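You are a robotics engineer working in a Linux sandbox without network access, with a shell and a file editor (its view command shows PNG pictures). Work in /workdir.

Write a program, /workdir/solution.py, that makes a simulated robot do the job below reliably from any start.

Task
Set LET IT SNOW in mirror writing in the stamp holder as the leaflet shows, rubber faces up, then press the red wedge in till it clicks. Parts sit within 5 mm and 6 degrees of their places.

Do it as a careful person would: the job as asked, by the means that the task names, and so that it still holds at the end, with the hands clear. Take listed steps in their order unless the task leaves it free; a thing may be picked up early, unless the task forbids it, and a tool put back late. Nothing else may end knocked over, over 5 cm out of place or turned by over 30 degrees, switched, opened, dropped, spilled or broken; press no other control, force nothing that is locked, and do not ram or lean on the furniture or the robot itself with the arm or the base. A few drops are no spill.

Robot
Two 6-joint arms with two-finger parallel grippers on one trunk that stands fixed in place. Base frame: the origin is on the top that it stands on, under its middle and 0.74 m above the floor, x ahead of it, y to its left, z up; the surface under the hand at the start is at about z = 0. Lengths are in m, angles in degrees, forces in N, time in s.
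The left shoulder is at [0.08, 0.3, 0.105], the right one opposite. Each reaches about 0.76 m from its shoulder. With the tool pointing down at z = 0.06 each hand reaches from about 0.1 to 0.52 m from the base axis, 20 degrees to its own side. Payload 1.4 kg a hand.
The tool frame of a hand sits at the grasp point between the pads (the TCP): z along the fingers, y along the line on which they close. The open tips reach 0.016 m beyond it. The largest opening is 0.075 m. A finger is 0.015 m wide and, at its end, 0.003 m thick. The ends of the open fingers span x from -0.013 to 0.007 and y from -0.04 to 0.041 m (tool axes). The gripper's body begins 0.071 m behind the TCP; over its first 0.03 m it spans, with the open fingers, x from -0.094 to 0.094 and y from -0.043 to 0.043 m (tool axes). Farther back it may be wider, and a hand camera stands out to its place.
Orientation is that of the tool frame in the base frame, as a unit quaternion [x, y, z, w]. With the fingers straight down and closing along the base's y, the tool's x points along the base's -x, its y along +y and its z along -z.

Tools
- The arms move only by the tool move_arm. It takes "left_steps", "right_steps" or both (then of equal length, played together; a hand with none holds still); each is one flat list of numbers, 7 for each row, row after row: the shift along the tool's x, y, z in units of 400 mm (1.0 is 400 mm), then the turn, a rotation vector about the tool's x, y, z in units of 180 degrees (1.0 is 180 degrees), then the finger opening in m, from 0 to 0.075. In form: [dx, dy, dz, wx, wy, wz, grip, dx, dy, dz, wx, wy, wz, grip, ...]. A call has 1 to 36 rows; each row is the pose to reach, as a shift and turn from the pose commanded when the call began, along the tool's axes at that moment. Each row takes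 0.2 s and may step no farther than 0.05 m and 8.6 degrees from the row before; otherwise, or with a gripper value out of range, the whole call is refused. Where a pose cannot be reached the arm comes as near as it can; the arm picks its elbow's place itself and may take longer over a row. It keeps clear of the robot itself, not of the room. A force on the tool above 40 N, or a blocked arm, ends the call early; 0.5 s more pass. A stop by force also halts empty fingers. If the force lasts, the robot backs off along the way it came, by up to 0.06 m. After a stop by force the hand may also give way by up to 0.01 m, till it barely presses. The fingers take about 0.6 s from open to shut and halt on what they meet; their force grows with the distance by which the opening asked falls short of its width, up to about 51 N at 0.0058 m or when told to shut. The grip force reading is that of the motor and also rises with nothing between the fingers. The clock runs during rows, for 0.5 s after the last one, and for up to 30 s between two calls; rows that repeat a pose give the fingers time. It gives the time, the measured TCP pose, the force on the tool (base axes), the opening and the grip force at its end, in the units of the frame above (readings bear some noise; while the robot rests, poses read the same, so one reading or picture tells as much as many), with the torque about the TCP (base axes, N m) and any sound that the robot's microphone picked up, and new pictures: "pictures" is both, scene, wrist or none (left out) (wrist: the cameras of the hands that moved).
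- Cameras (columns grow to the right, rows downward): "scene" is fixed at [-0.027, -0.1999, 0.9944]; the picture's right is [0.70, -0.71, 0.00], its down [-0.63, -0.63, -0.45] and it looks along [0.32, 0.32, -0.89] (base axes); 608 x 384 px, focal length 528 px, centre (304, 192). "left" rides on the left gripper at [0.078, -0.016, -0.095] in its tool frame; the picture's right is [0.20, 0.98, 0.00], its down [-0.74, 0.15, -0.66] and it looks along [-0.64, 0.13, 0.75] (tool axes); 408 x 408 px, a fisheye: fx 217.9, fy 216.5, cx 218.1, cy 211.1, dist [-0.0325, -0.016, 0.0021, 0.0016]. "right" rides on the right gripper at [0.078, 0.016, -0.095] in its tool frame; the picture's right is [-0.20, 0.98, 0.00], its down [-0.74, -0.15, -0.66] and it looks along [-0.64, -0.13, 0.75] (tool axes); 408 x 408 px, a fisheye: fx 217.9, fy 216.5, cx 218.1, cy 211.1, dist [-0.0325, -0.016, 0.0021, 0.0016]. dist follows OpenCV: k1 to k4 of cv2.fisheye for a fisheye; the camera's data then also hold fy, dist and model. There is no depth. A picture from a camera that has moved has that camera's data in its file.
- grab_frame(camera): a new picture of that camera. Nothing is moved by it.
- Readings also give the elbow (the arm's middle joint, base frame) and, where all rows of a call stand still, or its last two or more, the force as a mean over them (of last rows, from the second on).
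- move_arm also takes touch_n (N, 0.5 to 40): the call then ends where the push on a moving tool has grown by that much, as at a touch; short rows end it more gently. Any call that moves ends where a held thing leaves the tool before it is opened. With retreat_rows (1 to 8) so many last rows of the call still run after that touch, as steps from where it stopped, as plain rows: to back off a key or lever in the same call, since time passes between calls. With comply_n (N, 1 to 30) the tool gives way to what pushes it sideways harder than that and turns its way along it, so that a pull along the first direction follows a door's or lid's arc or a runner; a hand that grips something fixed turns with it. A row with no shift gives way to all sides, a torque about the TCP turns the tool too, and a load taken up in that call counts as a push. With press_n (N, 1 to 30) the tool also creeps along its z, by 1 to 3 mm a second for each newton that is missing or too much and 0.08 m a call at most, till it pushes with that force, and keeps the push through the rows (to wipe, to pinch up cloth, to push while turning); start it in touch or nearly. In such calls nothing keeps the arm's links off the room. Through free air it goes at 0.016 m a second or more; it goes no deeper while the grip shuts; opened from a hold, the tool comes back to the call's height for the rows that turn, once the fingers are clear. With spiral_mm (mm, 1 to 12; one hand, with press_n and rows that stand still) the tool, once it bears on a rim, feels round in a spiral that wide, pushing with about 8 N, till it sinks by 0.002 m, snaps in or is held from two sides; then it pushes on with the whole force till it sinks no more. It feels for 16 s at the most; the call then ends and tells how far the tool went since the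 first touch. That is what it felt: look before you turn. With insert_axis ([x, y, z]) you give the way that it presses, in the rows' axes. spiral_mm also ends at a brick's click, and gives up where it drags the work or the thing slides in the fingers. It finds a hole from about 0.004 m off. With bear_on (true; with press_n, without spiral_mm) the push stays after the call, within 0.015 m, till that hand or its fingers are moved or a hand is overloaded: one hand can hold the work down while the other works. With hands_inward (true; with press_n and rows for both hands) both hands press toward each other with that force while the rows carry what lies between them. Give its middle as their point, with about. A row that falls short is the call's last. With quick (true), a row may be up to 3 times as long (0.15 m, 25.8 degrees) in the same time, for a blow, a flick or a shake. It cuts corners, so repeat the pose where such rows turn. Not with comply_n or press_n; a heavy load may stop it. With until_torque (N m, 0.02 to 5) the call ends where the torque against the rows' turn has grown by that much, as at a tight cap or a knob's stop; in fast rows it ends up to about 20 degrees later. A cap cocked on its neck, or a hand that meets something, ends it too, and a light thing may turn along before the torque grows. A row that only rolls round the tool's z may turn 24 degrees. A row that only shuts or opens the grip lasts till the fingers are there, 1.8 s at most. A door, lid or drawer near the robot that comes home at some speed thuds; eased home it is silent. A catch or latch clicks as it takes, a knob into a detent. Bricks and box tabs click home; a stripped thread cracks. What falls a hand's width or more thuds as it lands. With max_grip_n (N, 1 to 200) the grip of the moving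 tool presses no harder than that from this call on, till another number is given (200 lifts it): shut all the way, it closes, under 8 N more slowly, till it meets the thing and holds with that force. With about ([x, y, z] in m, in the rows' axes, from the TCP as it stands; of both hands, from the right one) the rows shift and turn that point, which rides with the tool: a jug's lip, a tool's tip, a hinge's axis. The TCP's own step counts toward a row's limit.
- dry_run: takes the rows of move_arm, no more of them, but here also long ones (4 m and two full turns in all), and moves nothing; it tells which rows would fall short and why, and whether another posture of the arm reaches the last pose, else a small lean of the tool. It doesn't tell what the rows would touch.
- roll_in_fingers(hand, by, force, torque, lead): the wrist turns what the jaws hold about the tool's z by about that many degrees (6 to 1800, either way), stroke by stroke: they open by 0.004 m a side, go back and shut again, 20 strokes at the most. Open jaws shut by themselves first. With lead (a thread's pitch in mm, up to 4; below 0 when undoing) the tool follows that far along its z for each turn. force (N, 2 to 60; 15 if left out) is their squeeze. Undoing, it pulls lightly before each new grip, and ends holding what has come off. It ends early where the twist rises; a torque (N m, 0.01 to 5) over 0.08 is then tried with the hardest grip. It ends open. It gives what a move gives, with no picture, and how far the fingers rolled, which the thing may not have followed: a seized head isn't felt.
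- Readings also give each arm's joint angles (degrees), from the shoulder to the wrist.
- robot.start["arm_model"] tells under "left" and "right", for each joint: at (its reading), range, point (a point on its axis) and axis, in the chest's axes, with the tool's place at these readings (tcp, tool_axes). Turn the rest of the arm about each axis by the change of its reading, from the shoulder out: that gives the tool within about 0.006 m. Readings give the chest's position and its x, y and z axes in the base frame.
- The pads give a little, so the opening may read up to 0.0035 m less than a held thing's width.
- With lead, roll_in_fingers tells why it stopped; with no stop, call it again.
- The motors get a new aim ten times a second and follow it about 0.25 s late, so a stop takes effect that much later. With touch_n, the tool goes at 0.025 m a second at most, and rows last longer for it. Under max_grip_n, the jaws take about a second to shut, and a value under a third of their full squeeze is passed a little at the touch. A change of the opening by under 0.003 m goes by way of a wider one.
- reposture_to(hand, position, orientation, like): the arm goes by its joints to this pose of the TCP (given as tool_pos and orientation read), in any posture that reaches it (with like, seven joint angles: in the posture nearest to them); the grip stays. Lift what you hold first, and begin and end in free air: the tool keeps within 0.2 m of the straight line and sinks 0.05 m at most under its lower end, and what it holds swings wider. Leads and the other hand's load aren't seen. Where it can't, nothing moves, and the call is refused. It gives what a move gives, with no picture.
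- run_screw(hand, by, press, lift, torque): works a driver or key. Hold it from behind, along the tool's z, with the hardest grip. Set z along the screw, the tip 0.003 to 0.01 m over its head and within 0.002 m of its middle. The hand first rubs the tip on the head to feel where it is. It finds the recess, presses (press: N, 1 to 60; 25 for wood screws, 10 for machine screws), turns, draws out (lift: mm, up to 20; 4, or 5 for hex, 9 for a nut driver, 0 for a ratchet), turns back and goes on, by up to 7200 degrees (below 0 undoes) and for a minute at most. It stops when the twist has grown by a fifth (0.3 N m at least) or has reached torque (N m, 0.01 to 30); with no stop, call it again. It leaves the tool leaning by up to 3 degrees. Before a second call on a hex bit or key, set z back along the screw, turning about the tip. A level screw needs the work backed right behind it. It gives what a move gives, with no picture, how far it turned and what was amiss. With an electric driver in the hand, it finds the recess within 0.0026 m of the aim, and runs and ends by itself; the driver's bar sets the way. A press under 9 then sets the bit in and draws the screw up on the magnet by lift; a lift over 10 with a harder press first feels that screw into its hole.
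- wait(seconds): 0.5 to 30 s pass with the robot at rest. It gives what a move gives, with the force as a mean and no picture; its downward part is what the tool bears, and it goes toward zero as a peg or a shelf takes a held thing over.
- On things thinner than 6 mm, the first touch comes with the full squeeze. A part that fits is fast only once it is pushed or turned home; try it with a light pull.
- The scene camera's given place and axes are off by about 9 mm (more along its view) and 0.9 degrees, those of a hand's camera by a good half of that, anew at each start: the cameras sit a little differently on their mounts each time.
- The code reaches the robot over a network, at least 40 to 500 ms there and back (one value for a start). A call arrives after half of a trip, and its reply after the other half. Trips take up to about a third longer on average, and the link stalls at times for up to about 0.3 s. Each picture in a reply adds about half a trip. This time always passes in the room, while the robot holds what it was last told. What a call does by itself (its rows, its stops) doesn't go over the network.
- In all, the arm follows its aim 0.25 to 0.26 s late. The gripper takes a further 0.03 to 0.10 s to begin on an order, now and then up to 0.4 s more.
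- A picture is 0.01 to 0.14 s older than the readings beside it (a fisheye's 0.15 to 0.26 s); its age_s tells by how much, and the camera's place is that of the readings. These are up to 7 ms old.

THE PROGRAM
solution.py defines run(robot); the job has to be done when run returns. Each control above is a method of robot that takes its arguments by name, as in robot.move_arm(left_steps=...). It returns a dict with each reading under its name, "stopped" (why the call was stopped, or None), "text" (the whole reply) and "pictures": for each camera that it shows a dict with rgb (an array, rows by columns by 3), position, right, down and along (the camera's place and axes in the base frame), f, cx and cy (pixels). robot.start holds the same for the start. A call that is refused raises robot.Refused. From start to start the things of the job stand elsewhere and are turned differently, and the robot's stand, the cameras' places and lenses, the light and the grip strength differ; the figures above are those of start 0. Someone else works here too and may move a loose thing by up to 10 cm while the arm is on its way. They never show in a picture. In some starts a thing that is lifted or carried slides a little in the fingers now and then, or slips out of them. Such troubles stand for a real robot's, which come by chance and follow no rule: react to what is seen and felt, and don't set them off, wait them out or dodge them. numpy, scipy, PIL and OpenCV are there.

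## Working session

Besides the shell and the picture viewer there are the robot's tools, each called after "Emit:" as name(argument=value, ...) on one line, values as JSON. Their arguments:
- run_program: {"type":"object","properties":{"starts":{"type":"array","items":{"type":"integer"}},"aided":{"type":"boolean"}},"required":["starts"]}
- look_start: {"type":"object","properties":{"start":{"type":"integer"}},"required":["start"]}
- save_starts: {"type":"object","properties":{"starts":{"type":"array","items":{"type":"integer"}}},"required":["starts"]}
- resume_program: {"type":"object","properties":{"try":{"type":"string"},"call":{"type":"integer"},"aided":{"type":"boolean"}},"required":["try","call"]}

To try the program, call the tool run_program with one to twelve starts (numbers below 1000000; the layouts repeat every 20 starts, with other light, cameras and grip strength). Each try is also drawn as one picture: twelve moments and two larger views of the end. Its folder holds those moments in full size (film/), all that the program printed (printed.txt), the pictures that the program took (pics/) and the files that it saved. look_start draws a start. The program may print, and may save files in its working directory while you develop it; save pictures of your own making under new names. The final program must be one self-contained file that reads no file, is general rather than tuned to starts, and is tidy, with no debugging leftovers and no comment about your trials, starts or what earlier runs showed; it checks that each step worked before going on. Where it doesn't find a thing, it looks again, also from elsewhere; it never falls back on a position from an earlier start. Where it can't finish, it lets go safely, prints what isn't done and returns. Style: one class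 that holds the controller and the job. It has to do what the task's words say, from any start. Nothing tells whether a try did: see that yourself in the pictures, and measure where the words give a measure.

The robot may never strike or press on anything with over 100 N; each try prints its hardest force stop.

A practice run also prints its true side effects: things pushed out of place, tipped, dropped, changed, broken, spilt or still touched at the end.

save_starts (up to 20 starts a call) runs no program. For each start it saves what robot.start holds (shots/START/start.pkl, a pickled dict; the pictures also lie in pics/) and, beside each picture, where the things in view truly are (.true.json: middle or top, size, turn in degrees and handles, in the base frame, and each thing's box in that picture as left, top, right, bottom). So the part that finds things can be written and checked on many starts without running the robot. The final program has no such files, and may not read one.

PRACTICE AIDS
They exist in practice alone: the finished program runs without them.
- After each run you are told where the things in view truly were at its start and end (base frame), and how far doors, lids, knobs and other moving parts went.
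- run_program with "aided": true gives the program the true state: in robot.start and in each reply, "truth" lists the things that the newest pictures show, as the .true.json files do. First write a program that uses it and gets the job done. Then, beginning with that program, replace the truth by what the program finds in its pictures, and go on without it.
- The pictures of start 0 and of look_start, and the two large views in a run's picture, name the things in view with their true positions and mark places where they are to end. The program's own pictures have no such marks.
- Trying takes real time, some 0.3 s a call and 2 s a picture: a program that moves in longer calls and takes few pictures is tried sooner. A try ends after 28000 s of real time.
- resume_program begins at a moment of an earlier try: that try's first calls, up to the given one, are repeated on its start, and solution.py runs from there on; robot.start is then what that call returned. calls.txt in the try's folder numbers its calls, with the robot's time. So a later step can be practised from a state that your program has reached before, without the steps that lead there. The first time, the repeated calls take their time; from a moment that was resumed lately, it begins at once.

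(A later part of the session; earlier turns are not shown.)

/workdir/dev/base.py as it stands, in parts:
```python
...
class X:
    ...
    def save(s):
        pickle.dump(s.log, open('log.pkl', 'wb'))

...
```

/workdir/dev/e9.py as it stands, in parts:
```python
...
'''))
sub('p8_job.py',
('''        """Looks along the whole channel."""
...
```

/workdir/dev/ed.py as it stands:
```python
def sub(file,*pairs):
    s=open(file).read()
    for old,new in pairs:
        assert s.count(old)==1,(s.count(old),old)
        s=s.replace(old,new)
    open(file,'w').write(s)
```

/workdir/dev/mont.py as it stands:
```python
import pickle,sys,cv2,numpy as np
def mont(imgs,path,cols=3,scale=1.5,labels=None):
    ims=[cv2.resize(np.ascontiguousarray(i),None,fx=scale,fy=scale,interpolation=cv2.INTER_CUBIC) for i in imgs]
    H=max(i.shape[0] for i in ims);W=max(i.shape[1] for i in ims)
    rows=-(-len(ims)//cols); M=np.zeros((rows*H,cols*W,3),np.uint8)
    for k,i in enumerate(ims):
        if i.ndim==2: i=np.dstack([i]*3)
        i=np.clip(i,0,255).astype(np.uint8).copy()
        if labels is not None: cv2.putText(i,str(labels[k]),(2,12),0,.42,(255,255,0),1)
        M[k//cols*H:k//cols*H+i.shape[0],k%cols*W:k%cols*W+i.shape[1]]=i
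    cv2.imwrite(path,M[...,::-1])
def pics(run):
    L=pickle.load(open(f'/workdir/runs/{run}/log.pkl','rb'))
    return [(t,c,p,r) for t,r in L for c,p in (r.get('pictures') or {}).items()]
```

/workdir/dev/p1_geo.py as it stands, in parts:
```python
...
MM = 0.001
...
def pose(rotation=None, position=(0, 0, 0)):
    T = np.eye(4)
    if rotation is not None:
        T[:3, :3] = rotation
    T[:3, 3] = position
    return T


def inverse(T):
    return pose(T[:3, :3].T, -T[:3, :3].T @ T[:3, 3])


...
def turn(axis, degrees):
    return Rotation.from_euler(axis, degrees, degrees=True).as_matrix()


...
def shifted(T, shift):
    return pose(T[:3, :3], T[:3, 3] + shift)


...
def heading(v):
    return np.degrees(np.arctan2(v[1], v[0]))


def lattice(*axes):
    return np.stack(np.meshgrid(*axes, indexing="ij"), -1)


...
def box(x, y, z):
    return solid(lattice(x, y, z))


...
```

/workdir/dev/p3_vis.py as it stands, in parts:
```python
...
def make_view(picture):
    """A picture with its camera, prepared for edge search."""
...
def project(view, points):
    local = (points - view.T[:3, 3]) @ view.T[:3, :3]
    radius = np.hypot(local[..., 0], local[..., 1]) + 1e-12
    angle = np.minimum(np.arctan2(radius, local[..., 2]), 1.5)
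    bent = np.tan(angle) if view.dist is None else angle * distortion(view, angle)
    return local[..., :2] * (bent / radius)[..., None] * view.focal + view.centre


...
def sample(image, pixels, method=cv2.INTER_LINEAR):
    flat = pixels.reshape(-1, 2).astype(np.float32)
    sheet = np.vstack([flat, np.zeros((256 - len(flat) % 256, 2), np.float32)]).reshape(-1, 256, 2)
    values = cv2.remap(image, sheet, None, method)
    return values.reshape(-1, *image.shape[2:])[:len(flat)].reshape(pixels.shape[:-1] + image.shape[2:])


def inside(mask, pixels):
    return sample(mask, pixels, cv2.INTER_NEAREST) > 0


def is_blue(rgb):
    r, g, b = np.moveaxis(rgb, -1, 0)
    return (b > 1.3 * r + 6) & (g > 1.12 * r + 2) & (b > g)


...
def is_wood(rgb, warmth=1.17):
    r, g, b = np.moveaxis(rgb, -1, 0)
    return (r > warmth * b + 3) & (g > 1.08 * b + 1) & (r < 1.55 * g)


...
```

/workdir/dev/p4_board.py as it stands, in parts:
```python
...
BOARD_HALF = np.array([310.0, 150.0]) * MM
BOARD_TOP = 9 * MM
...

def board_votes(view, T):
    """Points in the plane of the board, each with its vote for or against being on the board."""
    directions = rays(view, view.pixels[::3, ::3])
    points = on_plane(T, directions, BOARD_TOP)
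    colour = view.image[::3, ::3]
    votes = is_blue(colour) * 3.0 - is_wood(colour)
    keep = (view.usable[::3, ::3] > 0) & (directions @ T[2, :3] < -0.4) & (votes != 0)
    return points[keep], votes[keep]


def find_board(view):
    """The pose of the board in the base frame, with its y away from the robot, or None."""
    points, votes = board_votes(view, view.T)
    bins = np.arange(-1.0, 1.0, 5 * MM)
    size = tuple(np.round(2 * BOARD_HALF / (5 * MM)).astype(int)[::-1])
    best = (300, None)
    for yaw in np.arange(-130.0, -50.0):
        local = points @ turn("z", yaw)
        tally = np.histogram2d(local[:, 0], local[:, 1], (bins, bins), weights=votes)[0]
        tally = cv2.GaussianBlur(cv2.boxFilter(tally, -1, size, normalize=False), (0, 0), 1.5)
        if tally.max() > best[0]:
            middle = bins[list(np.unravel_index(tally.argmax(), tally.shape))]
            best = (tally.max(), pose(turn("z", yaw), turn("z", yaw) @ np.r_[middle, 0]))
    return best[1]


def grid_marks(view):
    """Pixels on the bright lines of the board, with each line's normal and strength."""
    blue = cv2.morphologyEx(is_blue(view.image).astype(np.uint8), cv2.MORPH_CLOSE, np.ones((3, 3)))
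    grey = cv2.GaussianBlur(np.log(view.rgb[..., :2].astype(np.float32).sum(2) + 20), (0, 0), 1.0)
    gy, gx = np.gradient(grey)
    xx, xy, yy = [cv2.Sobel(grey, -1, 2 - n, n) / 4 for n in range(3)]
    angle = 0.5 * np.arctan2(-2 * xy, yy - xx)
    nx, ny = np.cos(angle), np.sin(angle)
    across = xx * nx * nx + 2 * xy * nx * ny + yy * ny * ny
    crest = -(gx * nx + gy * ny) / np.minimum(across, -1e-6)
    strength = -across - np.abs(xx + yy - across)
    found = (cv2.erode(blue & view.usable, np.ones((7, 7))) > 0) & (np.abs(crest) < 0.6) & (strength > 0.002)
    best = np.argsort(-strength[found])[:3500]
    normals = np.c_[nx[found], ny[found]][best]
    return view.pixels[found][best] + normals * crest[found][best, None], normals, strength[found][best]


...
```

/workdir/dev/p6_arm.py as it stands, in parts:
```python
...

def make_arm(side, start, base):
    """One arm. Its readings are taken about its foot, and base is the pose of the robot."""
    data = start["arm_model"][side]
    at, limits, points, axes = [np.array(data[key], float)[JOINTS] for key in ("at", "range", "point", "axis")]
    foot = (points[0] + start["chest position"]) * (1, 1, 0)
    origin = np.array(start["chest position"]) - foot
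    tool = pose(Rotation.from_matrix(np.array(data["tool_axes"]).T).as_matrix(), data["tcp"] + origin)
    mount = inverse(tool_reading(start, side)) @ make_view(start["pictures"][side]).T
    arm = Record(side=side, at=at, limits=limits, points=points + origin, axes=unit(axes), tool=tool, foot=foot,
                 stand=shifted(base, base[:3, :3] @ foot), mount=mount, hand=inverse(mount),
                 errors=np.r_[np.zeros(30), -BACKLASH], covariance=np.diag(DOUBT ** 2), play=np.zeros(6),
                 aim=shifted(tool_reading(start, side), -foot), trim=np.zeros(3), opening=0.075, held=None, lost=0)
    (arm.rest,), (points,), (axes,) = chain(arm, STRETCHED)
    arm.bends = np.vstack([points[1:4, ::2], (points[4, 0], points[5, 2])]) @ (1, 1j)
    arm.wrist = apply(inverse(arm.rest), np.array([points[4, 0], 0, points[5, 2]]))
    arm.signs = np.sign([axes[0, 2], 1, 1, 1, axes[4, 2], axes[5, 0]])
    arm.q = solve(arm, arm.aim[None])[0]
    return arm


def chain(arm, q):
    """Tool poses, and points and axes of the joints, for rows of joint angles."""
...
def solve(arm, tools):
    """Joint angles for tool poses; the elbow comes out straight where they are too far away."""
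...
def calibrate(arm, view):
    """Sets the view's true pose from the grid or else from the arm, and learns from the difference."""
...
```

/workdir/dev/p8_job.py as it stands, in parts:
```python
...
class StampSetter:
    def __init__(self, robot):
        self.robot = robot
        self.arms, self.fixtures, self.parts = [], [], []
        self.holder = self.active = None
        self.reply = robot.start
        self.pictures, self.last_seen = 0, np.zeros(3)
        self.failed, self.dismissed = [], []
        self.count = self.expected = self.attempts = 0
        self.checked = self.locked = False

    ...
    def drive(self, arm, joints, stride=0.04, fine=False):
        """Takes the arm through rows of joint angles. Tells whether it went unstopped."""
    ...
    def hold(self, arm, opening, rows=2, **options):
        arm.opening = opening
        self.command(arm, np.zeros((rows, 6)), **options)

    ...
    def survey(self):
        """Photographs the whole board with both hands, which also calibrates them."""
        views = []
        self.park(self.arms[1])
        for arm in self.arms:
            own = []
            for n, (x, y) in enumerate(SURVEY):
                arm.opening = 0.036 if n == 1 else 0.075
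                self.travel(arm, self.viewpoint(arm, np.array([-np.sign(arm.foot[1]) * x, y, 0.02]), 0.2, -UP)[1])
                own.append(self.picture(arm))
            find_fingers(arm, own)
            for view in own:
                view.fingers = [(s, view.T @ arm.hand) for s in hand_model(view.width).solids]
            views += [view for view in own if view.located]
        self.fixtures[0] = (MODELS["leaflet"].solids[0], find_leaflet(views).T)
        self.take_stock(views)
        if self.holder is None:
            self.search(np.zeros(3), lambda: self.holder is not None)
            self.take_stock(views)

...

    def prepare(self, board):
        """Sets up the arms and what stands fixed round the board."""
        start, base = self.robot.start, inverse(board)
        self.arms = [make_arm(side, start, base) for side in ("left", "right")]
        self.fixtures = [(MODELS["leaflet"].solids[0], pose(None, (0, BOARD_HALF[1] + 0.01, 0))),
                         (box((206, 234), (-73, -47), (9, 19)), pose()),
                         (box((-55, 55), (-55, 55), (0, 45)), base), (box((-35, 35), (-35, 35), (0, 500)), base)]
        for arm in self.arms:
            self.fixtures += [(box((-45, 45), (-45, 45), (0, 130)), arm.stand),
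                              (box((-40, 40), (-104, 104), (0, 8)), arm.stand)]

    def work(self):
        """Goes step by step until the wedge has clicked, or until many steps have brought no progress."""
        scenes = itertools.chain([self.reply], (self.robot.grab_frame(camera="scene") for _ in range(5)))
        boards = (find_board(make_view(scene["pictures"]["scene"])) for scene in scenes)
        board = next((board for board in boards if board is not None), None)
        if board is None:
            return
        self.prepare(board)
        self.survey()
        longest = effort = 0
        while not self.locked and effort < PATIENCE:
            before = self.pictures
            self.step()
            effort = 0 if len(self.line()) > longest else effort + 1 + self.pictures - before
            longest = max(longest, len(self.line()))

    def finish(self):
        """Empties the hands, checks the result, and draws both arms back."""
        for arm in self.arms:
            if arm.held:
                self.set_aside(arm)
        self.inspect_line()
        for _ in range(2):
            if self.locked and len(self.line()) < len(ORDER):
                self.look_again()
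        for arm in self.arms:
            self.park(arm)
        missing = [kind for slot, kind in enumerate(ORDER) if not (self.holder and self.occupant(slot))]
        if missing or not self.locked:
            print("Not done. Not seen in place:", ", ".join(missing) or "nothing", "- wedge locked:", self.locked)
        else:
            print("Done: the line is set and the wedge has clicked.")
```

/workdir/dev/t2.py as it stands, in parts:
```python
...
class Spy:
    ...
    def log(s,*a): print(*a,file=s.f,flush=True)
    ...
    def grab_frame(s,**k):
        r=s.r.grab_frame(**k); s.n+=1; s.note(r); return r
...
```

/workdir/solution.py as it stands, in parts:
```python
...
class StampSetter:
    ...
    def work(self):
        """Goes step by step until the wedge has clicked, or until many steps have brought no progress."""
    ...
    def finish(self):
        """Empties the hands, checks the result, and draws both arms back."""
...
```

```bash
cd /workdir/dev; cat > n1.py <<'EOF'
from lib import *
import json
def load():
    S={}; boards={}
    for d in sorted(glob.glob('/workdir/shots/[0-9]*')):
        n=int(d.split('/')[-1])
        if not os.path.exists(d+'/start.pkl'): continue
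        S[n]=pickle.load(open(d+'/start.pkl','rb'))
        for f in glob.glob(d+'/pics/*.true.json'):
            j=json.load(open(f)); j=j if isinstance(j,list) else j.get('things',j)
            for t in j:
                if 'board' in t['name']: boards[n%20]=pose(turn('z',t['yaw']),(*t['centre'][:2],0))
    return S,boards
def err(T,B): 
    if T is None: return None
    e=inverse(B)@T; return np.r_[e[:2,3]*1e3,heading(e[:,0])]
if __name__=='__main__':
    S,boards=load(); rows=[]
    for n,s in S.items():
        sc=s['pictures']['scene']; B=boards[n%20]; d=B[:3,3]-sc['position']; el=np.degrees(np.arcsin(-d[2]/np.linalg.norm(d)))
        e=err(find_board(make_view(sc)),B); rows.append((n,el,np.linalg.norm(d),e))
    print(len(rows),'elev hist',np.histogram([r[1] for r in rows],[0,15,20,25,30,40,50,60,90])[0])
    for r in rows:
        if r[3] is None or np.abs(r[3][:2]).max()>25 or abs(r[3][2])>3: print(r[0],round(r[1]),round(r[2],2),None if r[3] is None else r[3].round())
    print([ (k,(B[:2,3]*1e3).round().tolist(),round(heading(B[:,0]))) for k,B in sorted(boards.items())])
    print(np.ptp([s['left_tool_pos'] for s in S.values()],axis=0),np.ptp([s['right_tool_pos'] for s in S.values()],axis=0))
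EOF
timeout 550 python3 n1.py
```

```text
Traceback (most recent call last):
  File "/workdir/dev/n1.py", line 20, in <module>
    sc=s['pictures']['scene']; B=boards[n%20]; d=B[:3,3]-sc['position']; el=np.degrees(np.arcsin(-d[2]/np.linalg.norm(d)))
                                 ~~~~~~^^^^^^
KeyError: 10
```

```bash
cd /workdir/dev; sed -i 's/S={}; boards={}/S={}; boards={10:pose(turn("z",-90),(0.27,0.02,0))}/' n1.py; timeout 550 python3 n1.py
```

```text
121 elev hist [  0   2   5   3   3   2   5 101]
18 50 1.13 [-27.   8.  -1.]
20190 73 1.04 [30. 15. -1.]
20211 67 1.36 [-31. -12.   1.]
20379 71 1.06 [25.  0.  0.]
21002 70 1.03 [-30.   0.   0.]
21007 40 1.1 [ 14. -28.   1.]
22014 18 1.24 None
24014 70 1.46 [  0. -30.   0.]
24019 75 1.05 [ -6. -26.   1.]
8242 17 1.63 None
[(0, [316.0, 140.0], -89), (1, [365.0, 79.0], -89), (2, [370.0, 20.0], -90), (3, [370.0, 70.0], -90), (4, [370.0, 70.0], -90), (5, [370.0, 120.0], -90), (6, [314.0, 28.0], -92), (7, [370.0, 170.0], -90), (8, [370.0, 70.0], -90), (9, [370.0, 70.0], -90), (10, [270.0, 20.0], -90), (11, [370.0, 70.0], -90), (12, [320.0, 170.0], -90), (13, [320.0, 120.0], -90), (14, [370.0, 220.0], -90), (15, [370.0, 220.0], -90), (16, [316.0, 112.0], -89), (17, [320.0, 120.0], -90), (18, [317.0, 233.0], -89), (19, [370.0, 70.0], -90)]
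[0.   0.   0.02] [0. 0. 0.]
```

```bash
cd /workdir/dev; sed -n '/^def project/,/^def is_blue/p' p3_vis.py; cat > n2.py <<'EOF'
from n1 import *
def fb(views,wr=0.05,w_blue=3.0):
    step=5*MM; size=tuple(np.round(2*BOARD_HALF/step).astype(int)[::-1])
    cells=lattice(np.arange(0,0.8,step),np.arange(-0.7,0.7,step),[BOARD_TOP]).reshape(-1,3)
    votes=np.zeros(len(cells))
    for view in views:
        pixels=project(view,cells); colour=sample(view.image,pixels)
        distance=np.linalg.norm(cells-view.T[:3,3],axis=1)
        blur=(9*MM+distance*(0.016 if view.dist is None else wr))*distance/view.T[2,3]
        ahead=(cells-view.T[:3,3])@view.T[:3,2]>0
        votes+=(is_blue(colour)*w_blue-is_wood(colour))*inside(view.usable,pixels)*ahead*(0.03/blur)**2
    bins=np.arange(-1.0,1.0,step)+step/7; best=(0,None)
    for yaw in np.arange(-130.,-50.):
        R=turn('z',yaw); local=cells@R
        tally=np.histogram2d(local[:,0],local[:,1],(bins,bins),weights=votes)[0]
        tally=cv2.GaussianBlur(cv2.boxFilter(tally,-1,size,normalize=False),(0,0),1.5)
        if tally.max()>best[0]: best=(tally.max(),pose(R,R@np.r_[bins[list(np.unravel_index(tally.argmax(),tally.shape))],0]))
    return best
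if __name__=='__main__':
    S,boards=load(); R=[]
    for n,s in S.items():
        V={k:make_view(p) for k,p in s['pictures'].items()}; B=boards[n%20]
        a=fb(list(V.values())); b=fb([V['left'],V['right']])
        R.append((n,a[0],*err(a[1],B),b[0],*(err(b[1],B) if b[1] is not None else (999,999,99))))
    R=np.array(R); np.set_printoptions(suppress=True,linewidth=200)
    for name,c in (('all',1),('wrist',5)):
        print(name,'score',np.percentile(R[:,c],[0,5,50]).round(),'err pct50/90/max',np.percentile(np.abs(R[:,c+1:c+4]),[50,90,100],axis=0).round().tolist())
    print(R[(np.abs(R[:,2:4]).max(1)>25)|(np.abs(R[:,4])>3)|np.isin(R[:,0],(8242,22014))].round().astype(int))
EOF
timeout 570 python3 n2.py
```

```text
def project(view, points):
    local = (points - view.T[:3, 3]) @ view.T[:3, :3]
    radius = np.hypot(local[..., 0], local[..., 1]) + 1e-12
    angle = np.minimum(np.arctan2(radius, local[..., 2]), 1.5)
    bent = np.tan(angle) if view.dist is None else angle * distortion(view, angle)
    return local[..., :2] * (bent / radius)[..., None] * view.focal + view.centre


def rays(view, pixels):
    """Directions of the pixels in the camera's own frame."""
    flat = (pixels - view.centre) / view.focal
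    bent = np.linalg.norm(flat, axis=-1) + 1e-12
    angle = np.arctan(bent)
    for _ in range(0 if view.dist is None else 6):
        angle = bent / distortion(view, angle)
    return np.concatenate([flat * (np.sin(angle) / bent)[..., None], np.cos(angle)[..., None]], -1)


def on_plane(T, directions, z):
    """Where rays of a camera at T meet a level plane."""
    way = directions @ T[:3, :3].T
    return T[:3, 3] + way * (z - T[2, 3]) / np.minimum(way[..., 2:], -1e-3)


def sample(image, pixels, method=cv2.INTER_LINEAR):
    flat = pixels.reshape(-1, 2).astype(np.float32)
    sheet = np.vstack([flat, np.zeros((256 - len(flat) % 256, 2), np.float32)]).reshape(-1, 256, 2)
    values = cv2.remap(image, sheet, None, method)
    return values.reshape(-1, *image.shape[2:])[:len(flat)].reshape(pixels.shape[:-1] + image.shape[2:])


def inside(mask, pixels):
    return sample(mask, pixels, cv2.INTER_NEAREST) > 0


def is_blue(rgb):
all score [14743. 18338. 34290.] err pct50/90/max [[4.0, 6.0, 0.0], [9.0, 16.0, 1.0], [26.0, 21.0, 2.0]]
wrist score [12112. 13056. 15429.] err pct50/90/max [[4.0, 7.0, 1.0], [9.0, 16.0, 2.0], [14.0, 24.0, 5.0]]
[[   18 24490   -26     9    -1 13657     7     2     2]
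 [22014 14743     1   -19     0 14021    11   -14     0]
 [ 8242 18338    -6    -5     1 17727    -6    -5     1]]
```

```bash
cd /workdir/dev; cp p4_board.py p4_048.bak; cp p8_job.py p8_048.bak; cp p6_arm.py p6_048.bak; cat > e10.py <<'EOF'
from ed import sub
s=open('p4_board.py').read()
old=s[s.index('def find_board(view):'):s.index('def grid_marks')]
sub('p4_board.py',(old,'''def find_board(views):
    """The pose of the board in the base frame, with its y away from the robot, or None.
    Each picture counts for as much as its camera can be trusted from its distance and slant."""
    cell = 5 * MM
    points = lattice(np.arange(0, 0.8, cell), np.arange(-0.7, 0.7, cell), [BOARD_TOP]).reshape(-1, 3)
    votes = np.zeros(len(points))
    for view in views:
        pixels, distance = project(view, points), np.linalg.norm(points - view.T[:3, 3], axis=1)
        doubt = (9 * MM + distance * (0.016 if view.dist is None else 0.05)) * distance / view.T[2, 3]
        votes += board_vote(sample(view.image, pixels)) * inside(view.usable, pixels) * (0.03 / doubt) ** 2
    bins = np.arange(-1.0, 1.0, cell) + cell / 7
    size = tuple(np.round(2 * BOARD_HALF / cell).astype(int)[::-1])
    best = (3000, None)
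    for yaw in np.arange(-130.0, -50.0):
        local = points @ turn("z", yaw)
        tally = np.histogram2d(local[:, 0], local[:, 1], (bins, bins), weights=votes)[0]
        tally = cv2.GaussianBlur(cv2.boxFilter(tally, -1, size, normalize=False), (0, 0), 1.5)
        if tally.max() > best[0]:
            middle = bins[list(np.unravel_index(tally.argmax(), tally.shape))]
            best = (tally.max(), pose(turn("z", yaw), turn("z", yaw) @ np.r_[middle, 0]))
    return best[1]


'''),
('''def board_votes(view, T):''','''def board_vote(rgb):
    """How much a colour speaks for the board, or against it."""
    return is_blue(rgb) * 3.0 - is_wood(rgb)


def board_votes(view, T):'''),
('''    colour = view.image[::3, ::3]
    votes = is_blue(colour) * 3.0 - is_wood(colour)
''','''    votes = board_vote(view.image[::3, ::3])
'''))
sub('p6_arm.py',
('''def make_arm(side, start, base):
    """One arm. Its readings are taken about its foot, and base is the pose of the robot."""''','''def make_arm(side, start):
    """One arm. Its readings are taken about its foot, and stand is the pose of that."""'''),
('stand=shifted(base, base[:3, :3] @ foot), mount','stand=pose(None, foot), mount'))
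sub('p8_job.py',
('''    def prepare(self, board):
        """Sets up the arms and what stands fixed round the board."""
        start, base = self.robot.start, inverse(board)
        self.arms = [make_arm(side, start, base) for side in ("left", "right")]
''','''    def locate_board(self):
        """The board's pose, for which the hands draw back and look again if need be; or None."""
        pictures = dict(self.robot.start["pictures"])
        for n in range(4):
            for arm in self.arms if n else []:
                self.drive(arm, solve(arm, shifted(arm.aim, (-0.05, 0, 0.01))[None]))
                self.hold(arm, arm.opening, rows=3, pictures="both")
                pictures.update(self.reply["pictures"])
            if (board := find_board(map(make_view, pictures.values()))) is not None:
                return board
        return None

    def prepare(self, board):
        """Places the arms and what stands fixed in the frame of the board."""
        base = inverse(board)
'''),
('''        for arm in self.arms:
            self.fixtures += [(box((-45''','''        for arm in self.arms:
            arm.stand = base @ arm.stand
            self.fixtures += [(box((-45'''),
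('''        scenes = itertools.chain([self.reply], (self.robot.grab_frame(camera="scene") for _ in range(5)))
        boards = (find_board(make_view(scene["pictures"]["scene"])) for scene in scenes)
        board = next((board for board in boards if board is not None), None)
        if board is None:
            return
''','''        if (board := self.locate_board()) is None:
            return
'''),
('''        self.arms, self.fixtures, self.parts = [], [], []
''','''        self.arms = [make_arm(side, robot.start) for side in ("left", "right")]
        self.fixtures, self.parts = [], []
'''),
('''        """Empties the hands, checks the result, and draws both arms back."""
''','''        """Empties the hands, checks the result, and draws both arms back."""
        if not self.fixtures:
            return print("Not done. The board with the stamps was not found.")
'''))
EOF
PYTHONPATH=. python3 e10.py; cat > n3.py <<'EOF'
from n1 import *
S,boards=load(); R=[]; keys=sorted(S)[int(sys.argv[1])::2]
for n in keys:
    s=S[n]; B=boards[n%20]; T=find_board(map(make_view,s['pictures'].values())); e=err(T,B)
    for side in ('left','right'):
        arm=make_arm(side,s); arm.stand=inverse(T)@arm.stand; v=make_view(s['pictures'][side]); calibrate(arm,v)
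        bl=is_blue(v.image)&(v.usable>0); col=np.median(v.image[bl],0) if bl.any() else np.zeros(3)
        px,nn,st=grid_marks(v)
        wood=is_wood(v.image)&(v.usable>0); wc=np.median(v.image[wood],0) if wood.any() else np.zeros(3)
        g=v.rgb.astype(np.float32).mean(2); m=cv2.erode(wood.astype(np.uint8),np.ones((7,7)))>0
        noise=1.48*np.median(np.abs(cv2.Laplacian(g,-1))[m])/4.47 if m.any() else 0
        R.append((n,side=='right',*e,v.located,bl.sum(),*col,*wc,np.percentile(st,70)*1e3 if len(st) else 0,noise))
np.save(f'/tmp/n3_{sys.argv[1]}.npy',np.array(R,float))
EOF
(timeout 570 python3 n3.py 0 & timeout 570 python3 n3.py 1; wait); python3 - <<'EOF'
import numpy as np
np.set_printoptions(suppress=True,linewidth=200,precision=1)
R=np.vstack([np.load(f'/tmp/n3_{i}.npy') for i in (0,1)])
print(len(R),'board err max',np.abs(R[:,2:5]).max(0))
big=R[:,6]>8000; print('enough board',big.sum(),'located',R[big,5].sum()); print(R[big&(R[:,5]==0)])
Q=R[big]
for name,val in (('blue b/r',Q[:,9]/Q[:,7]),('blue g/r',Q[:,8]/Q[:,7]),('blue b',Q[:,9]),('wood r',Q[:,10]),('wood r/b',Q[:,10]/np.maximum(Q[:,12],1)),('grid',Q[:,13]),('noise',Q[:,14])):
    o=np.argsort(val); print(name,np.percentile(val,[0,5,50,95,100]).round(2).tolist(),'low',Q[o[:4],0].astype(int),'high',Q[o[-4:],0].astype(int))
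EOF
```

```text
242 board err max [26.1 21.4  2. ]
enough board 207 located 207.0
[]
blue b/r [1.6, 1.78, 2.03, 2.34, 3.04] low [23002 21004 22000 21008] high [24002 23019 22001 20274]
blue g/r [1.26, 1.33, 1.44, 1.54, 1.92] low [23002 21008 20379    11] high [    1 23019 22001 20274]
blue b [77.44, 91.56, 114.68, 144.32, 164.08] low [24003 24003 24013 23006] high [23013 20211    13 21001]
wood r [95.82, 152.31, 186.36, 229.24, 251.16] low [20274 24003 22001 20106] high [23013 21009    17 20169]
wood r/b [1.23, 1.3, 1.47, 1.64, 1.82] low [20274 22001 21006 22005] high [24016 21008 21004 23002]
grid [16.29, 19.86, 37.89, 59.02, 66.13] low [21001 24017 24004 23009] high [20337     9 20316 23019]
noise [0.0, 0.44, 0.77, 1.55, 1.93] low [20274 22004 23008 20253] high [    9 21017 24016 22000]
```

```bash
cd /workdir/dev; cat > m7.py <<'EOF'
def dev_main(job,spy):
    global find_board
    if abs(spy.start['pictures']['scene']['position'][1]-1.3559)<.002:
        real=find_board; n=[0]
        def find_board(v):
            n[0]+=1; T=real(v); spy.log('BOARD',n[0],None if T is None else (T[:3,3],heading(T[:,0])))
            return T if n[0]>3 else None
    job.work(); job.finish()
EOF
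cat p[0-9]_*.py t2.py m7.py > ../solution.py; python3 -m py_compile ../solution.py && echo ok
```

```text
ok
```

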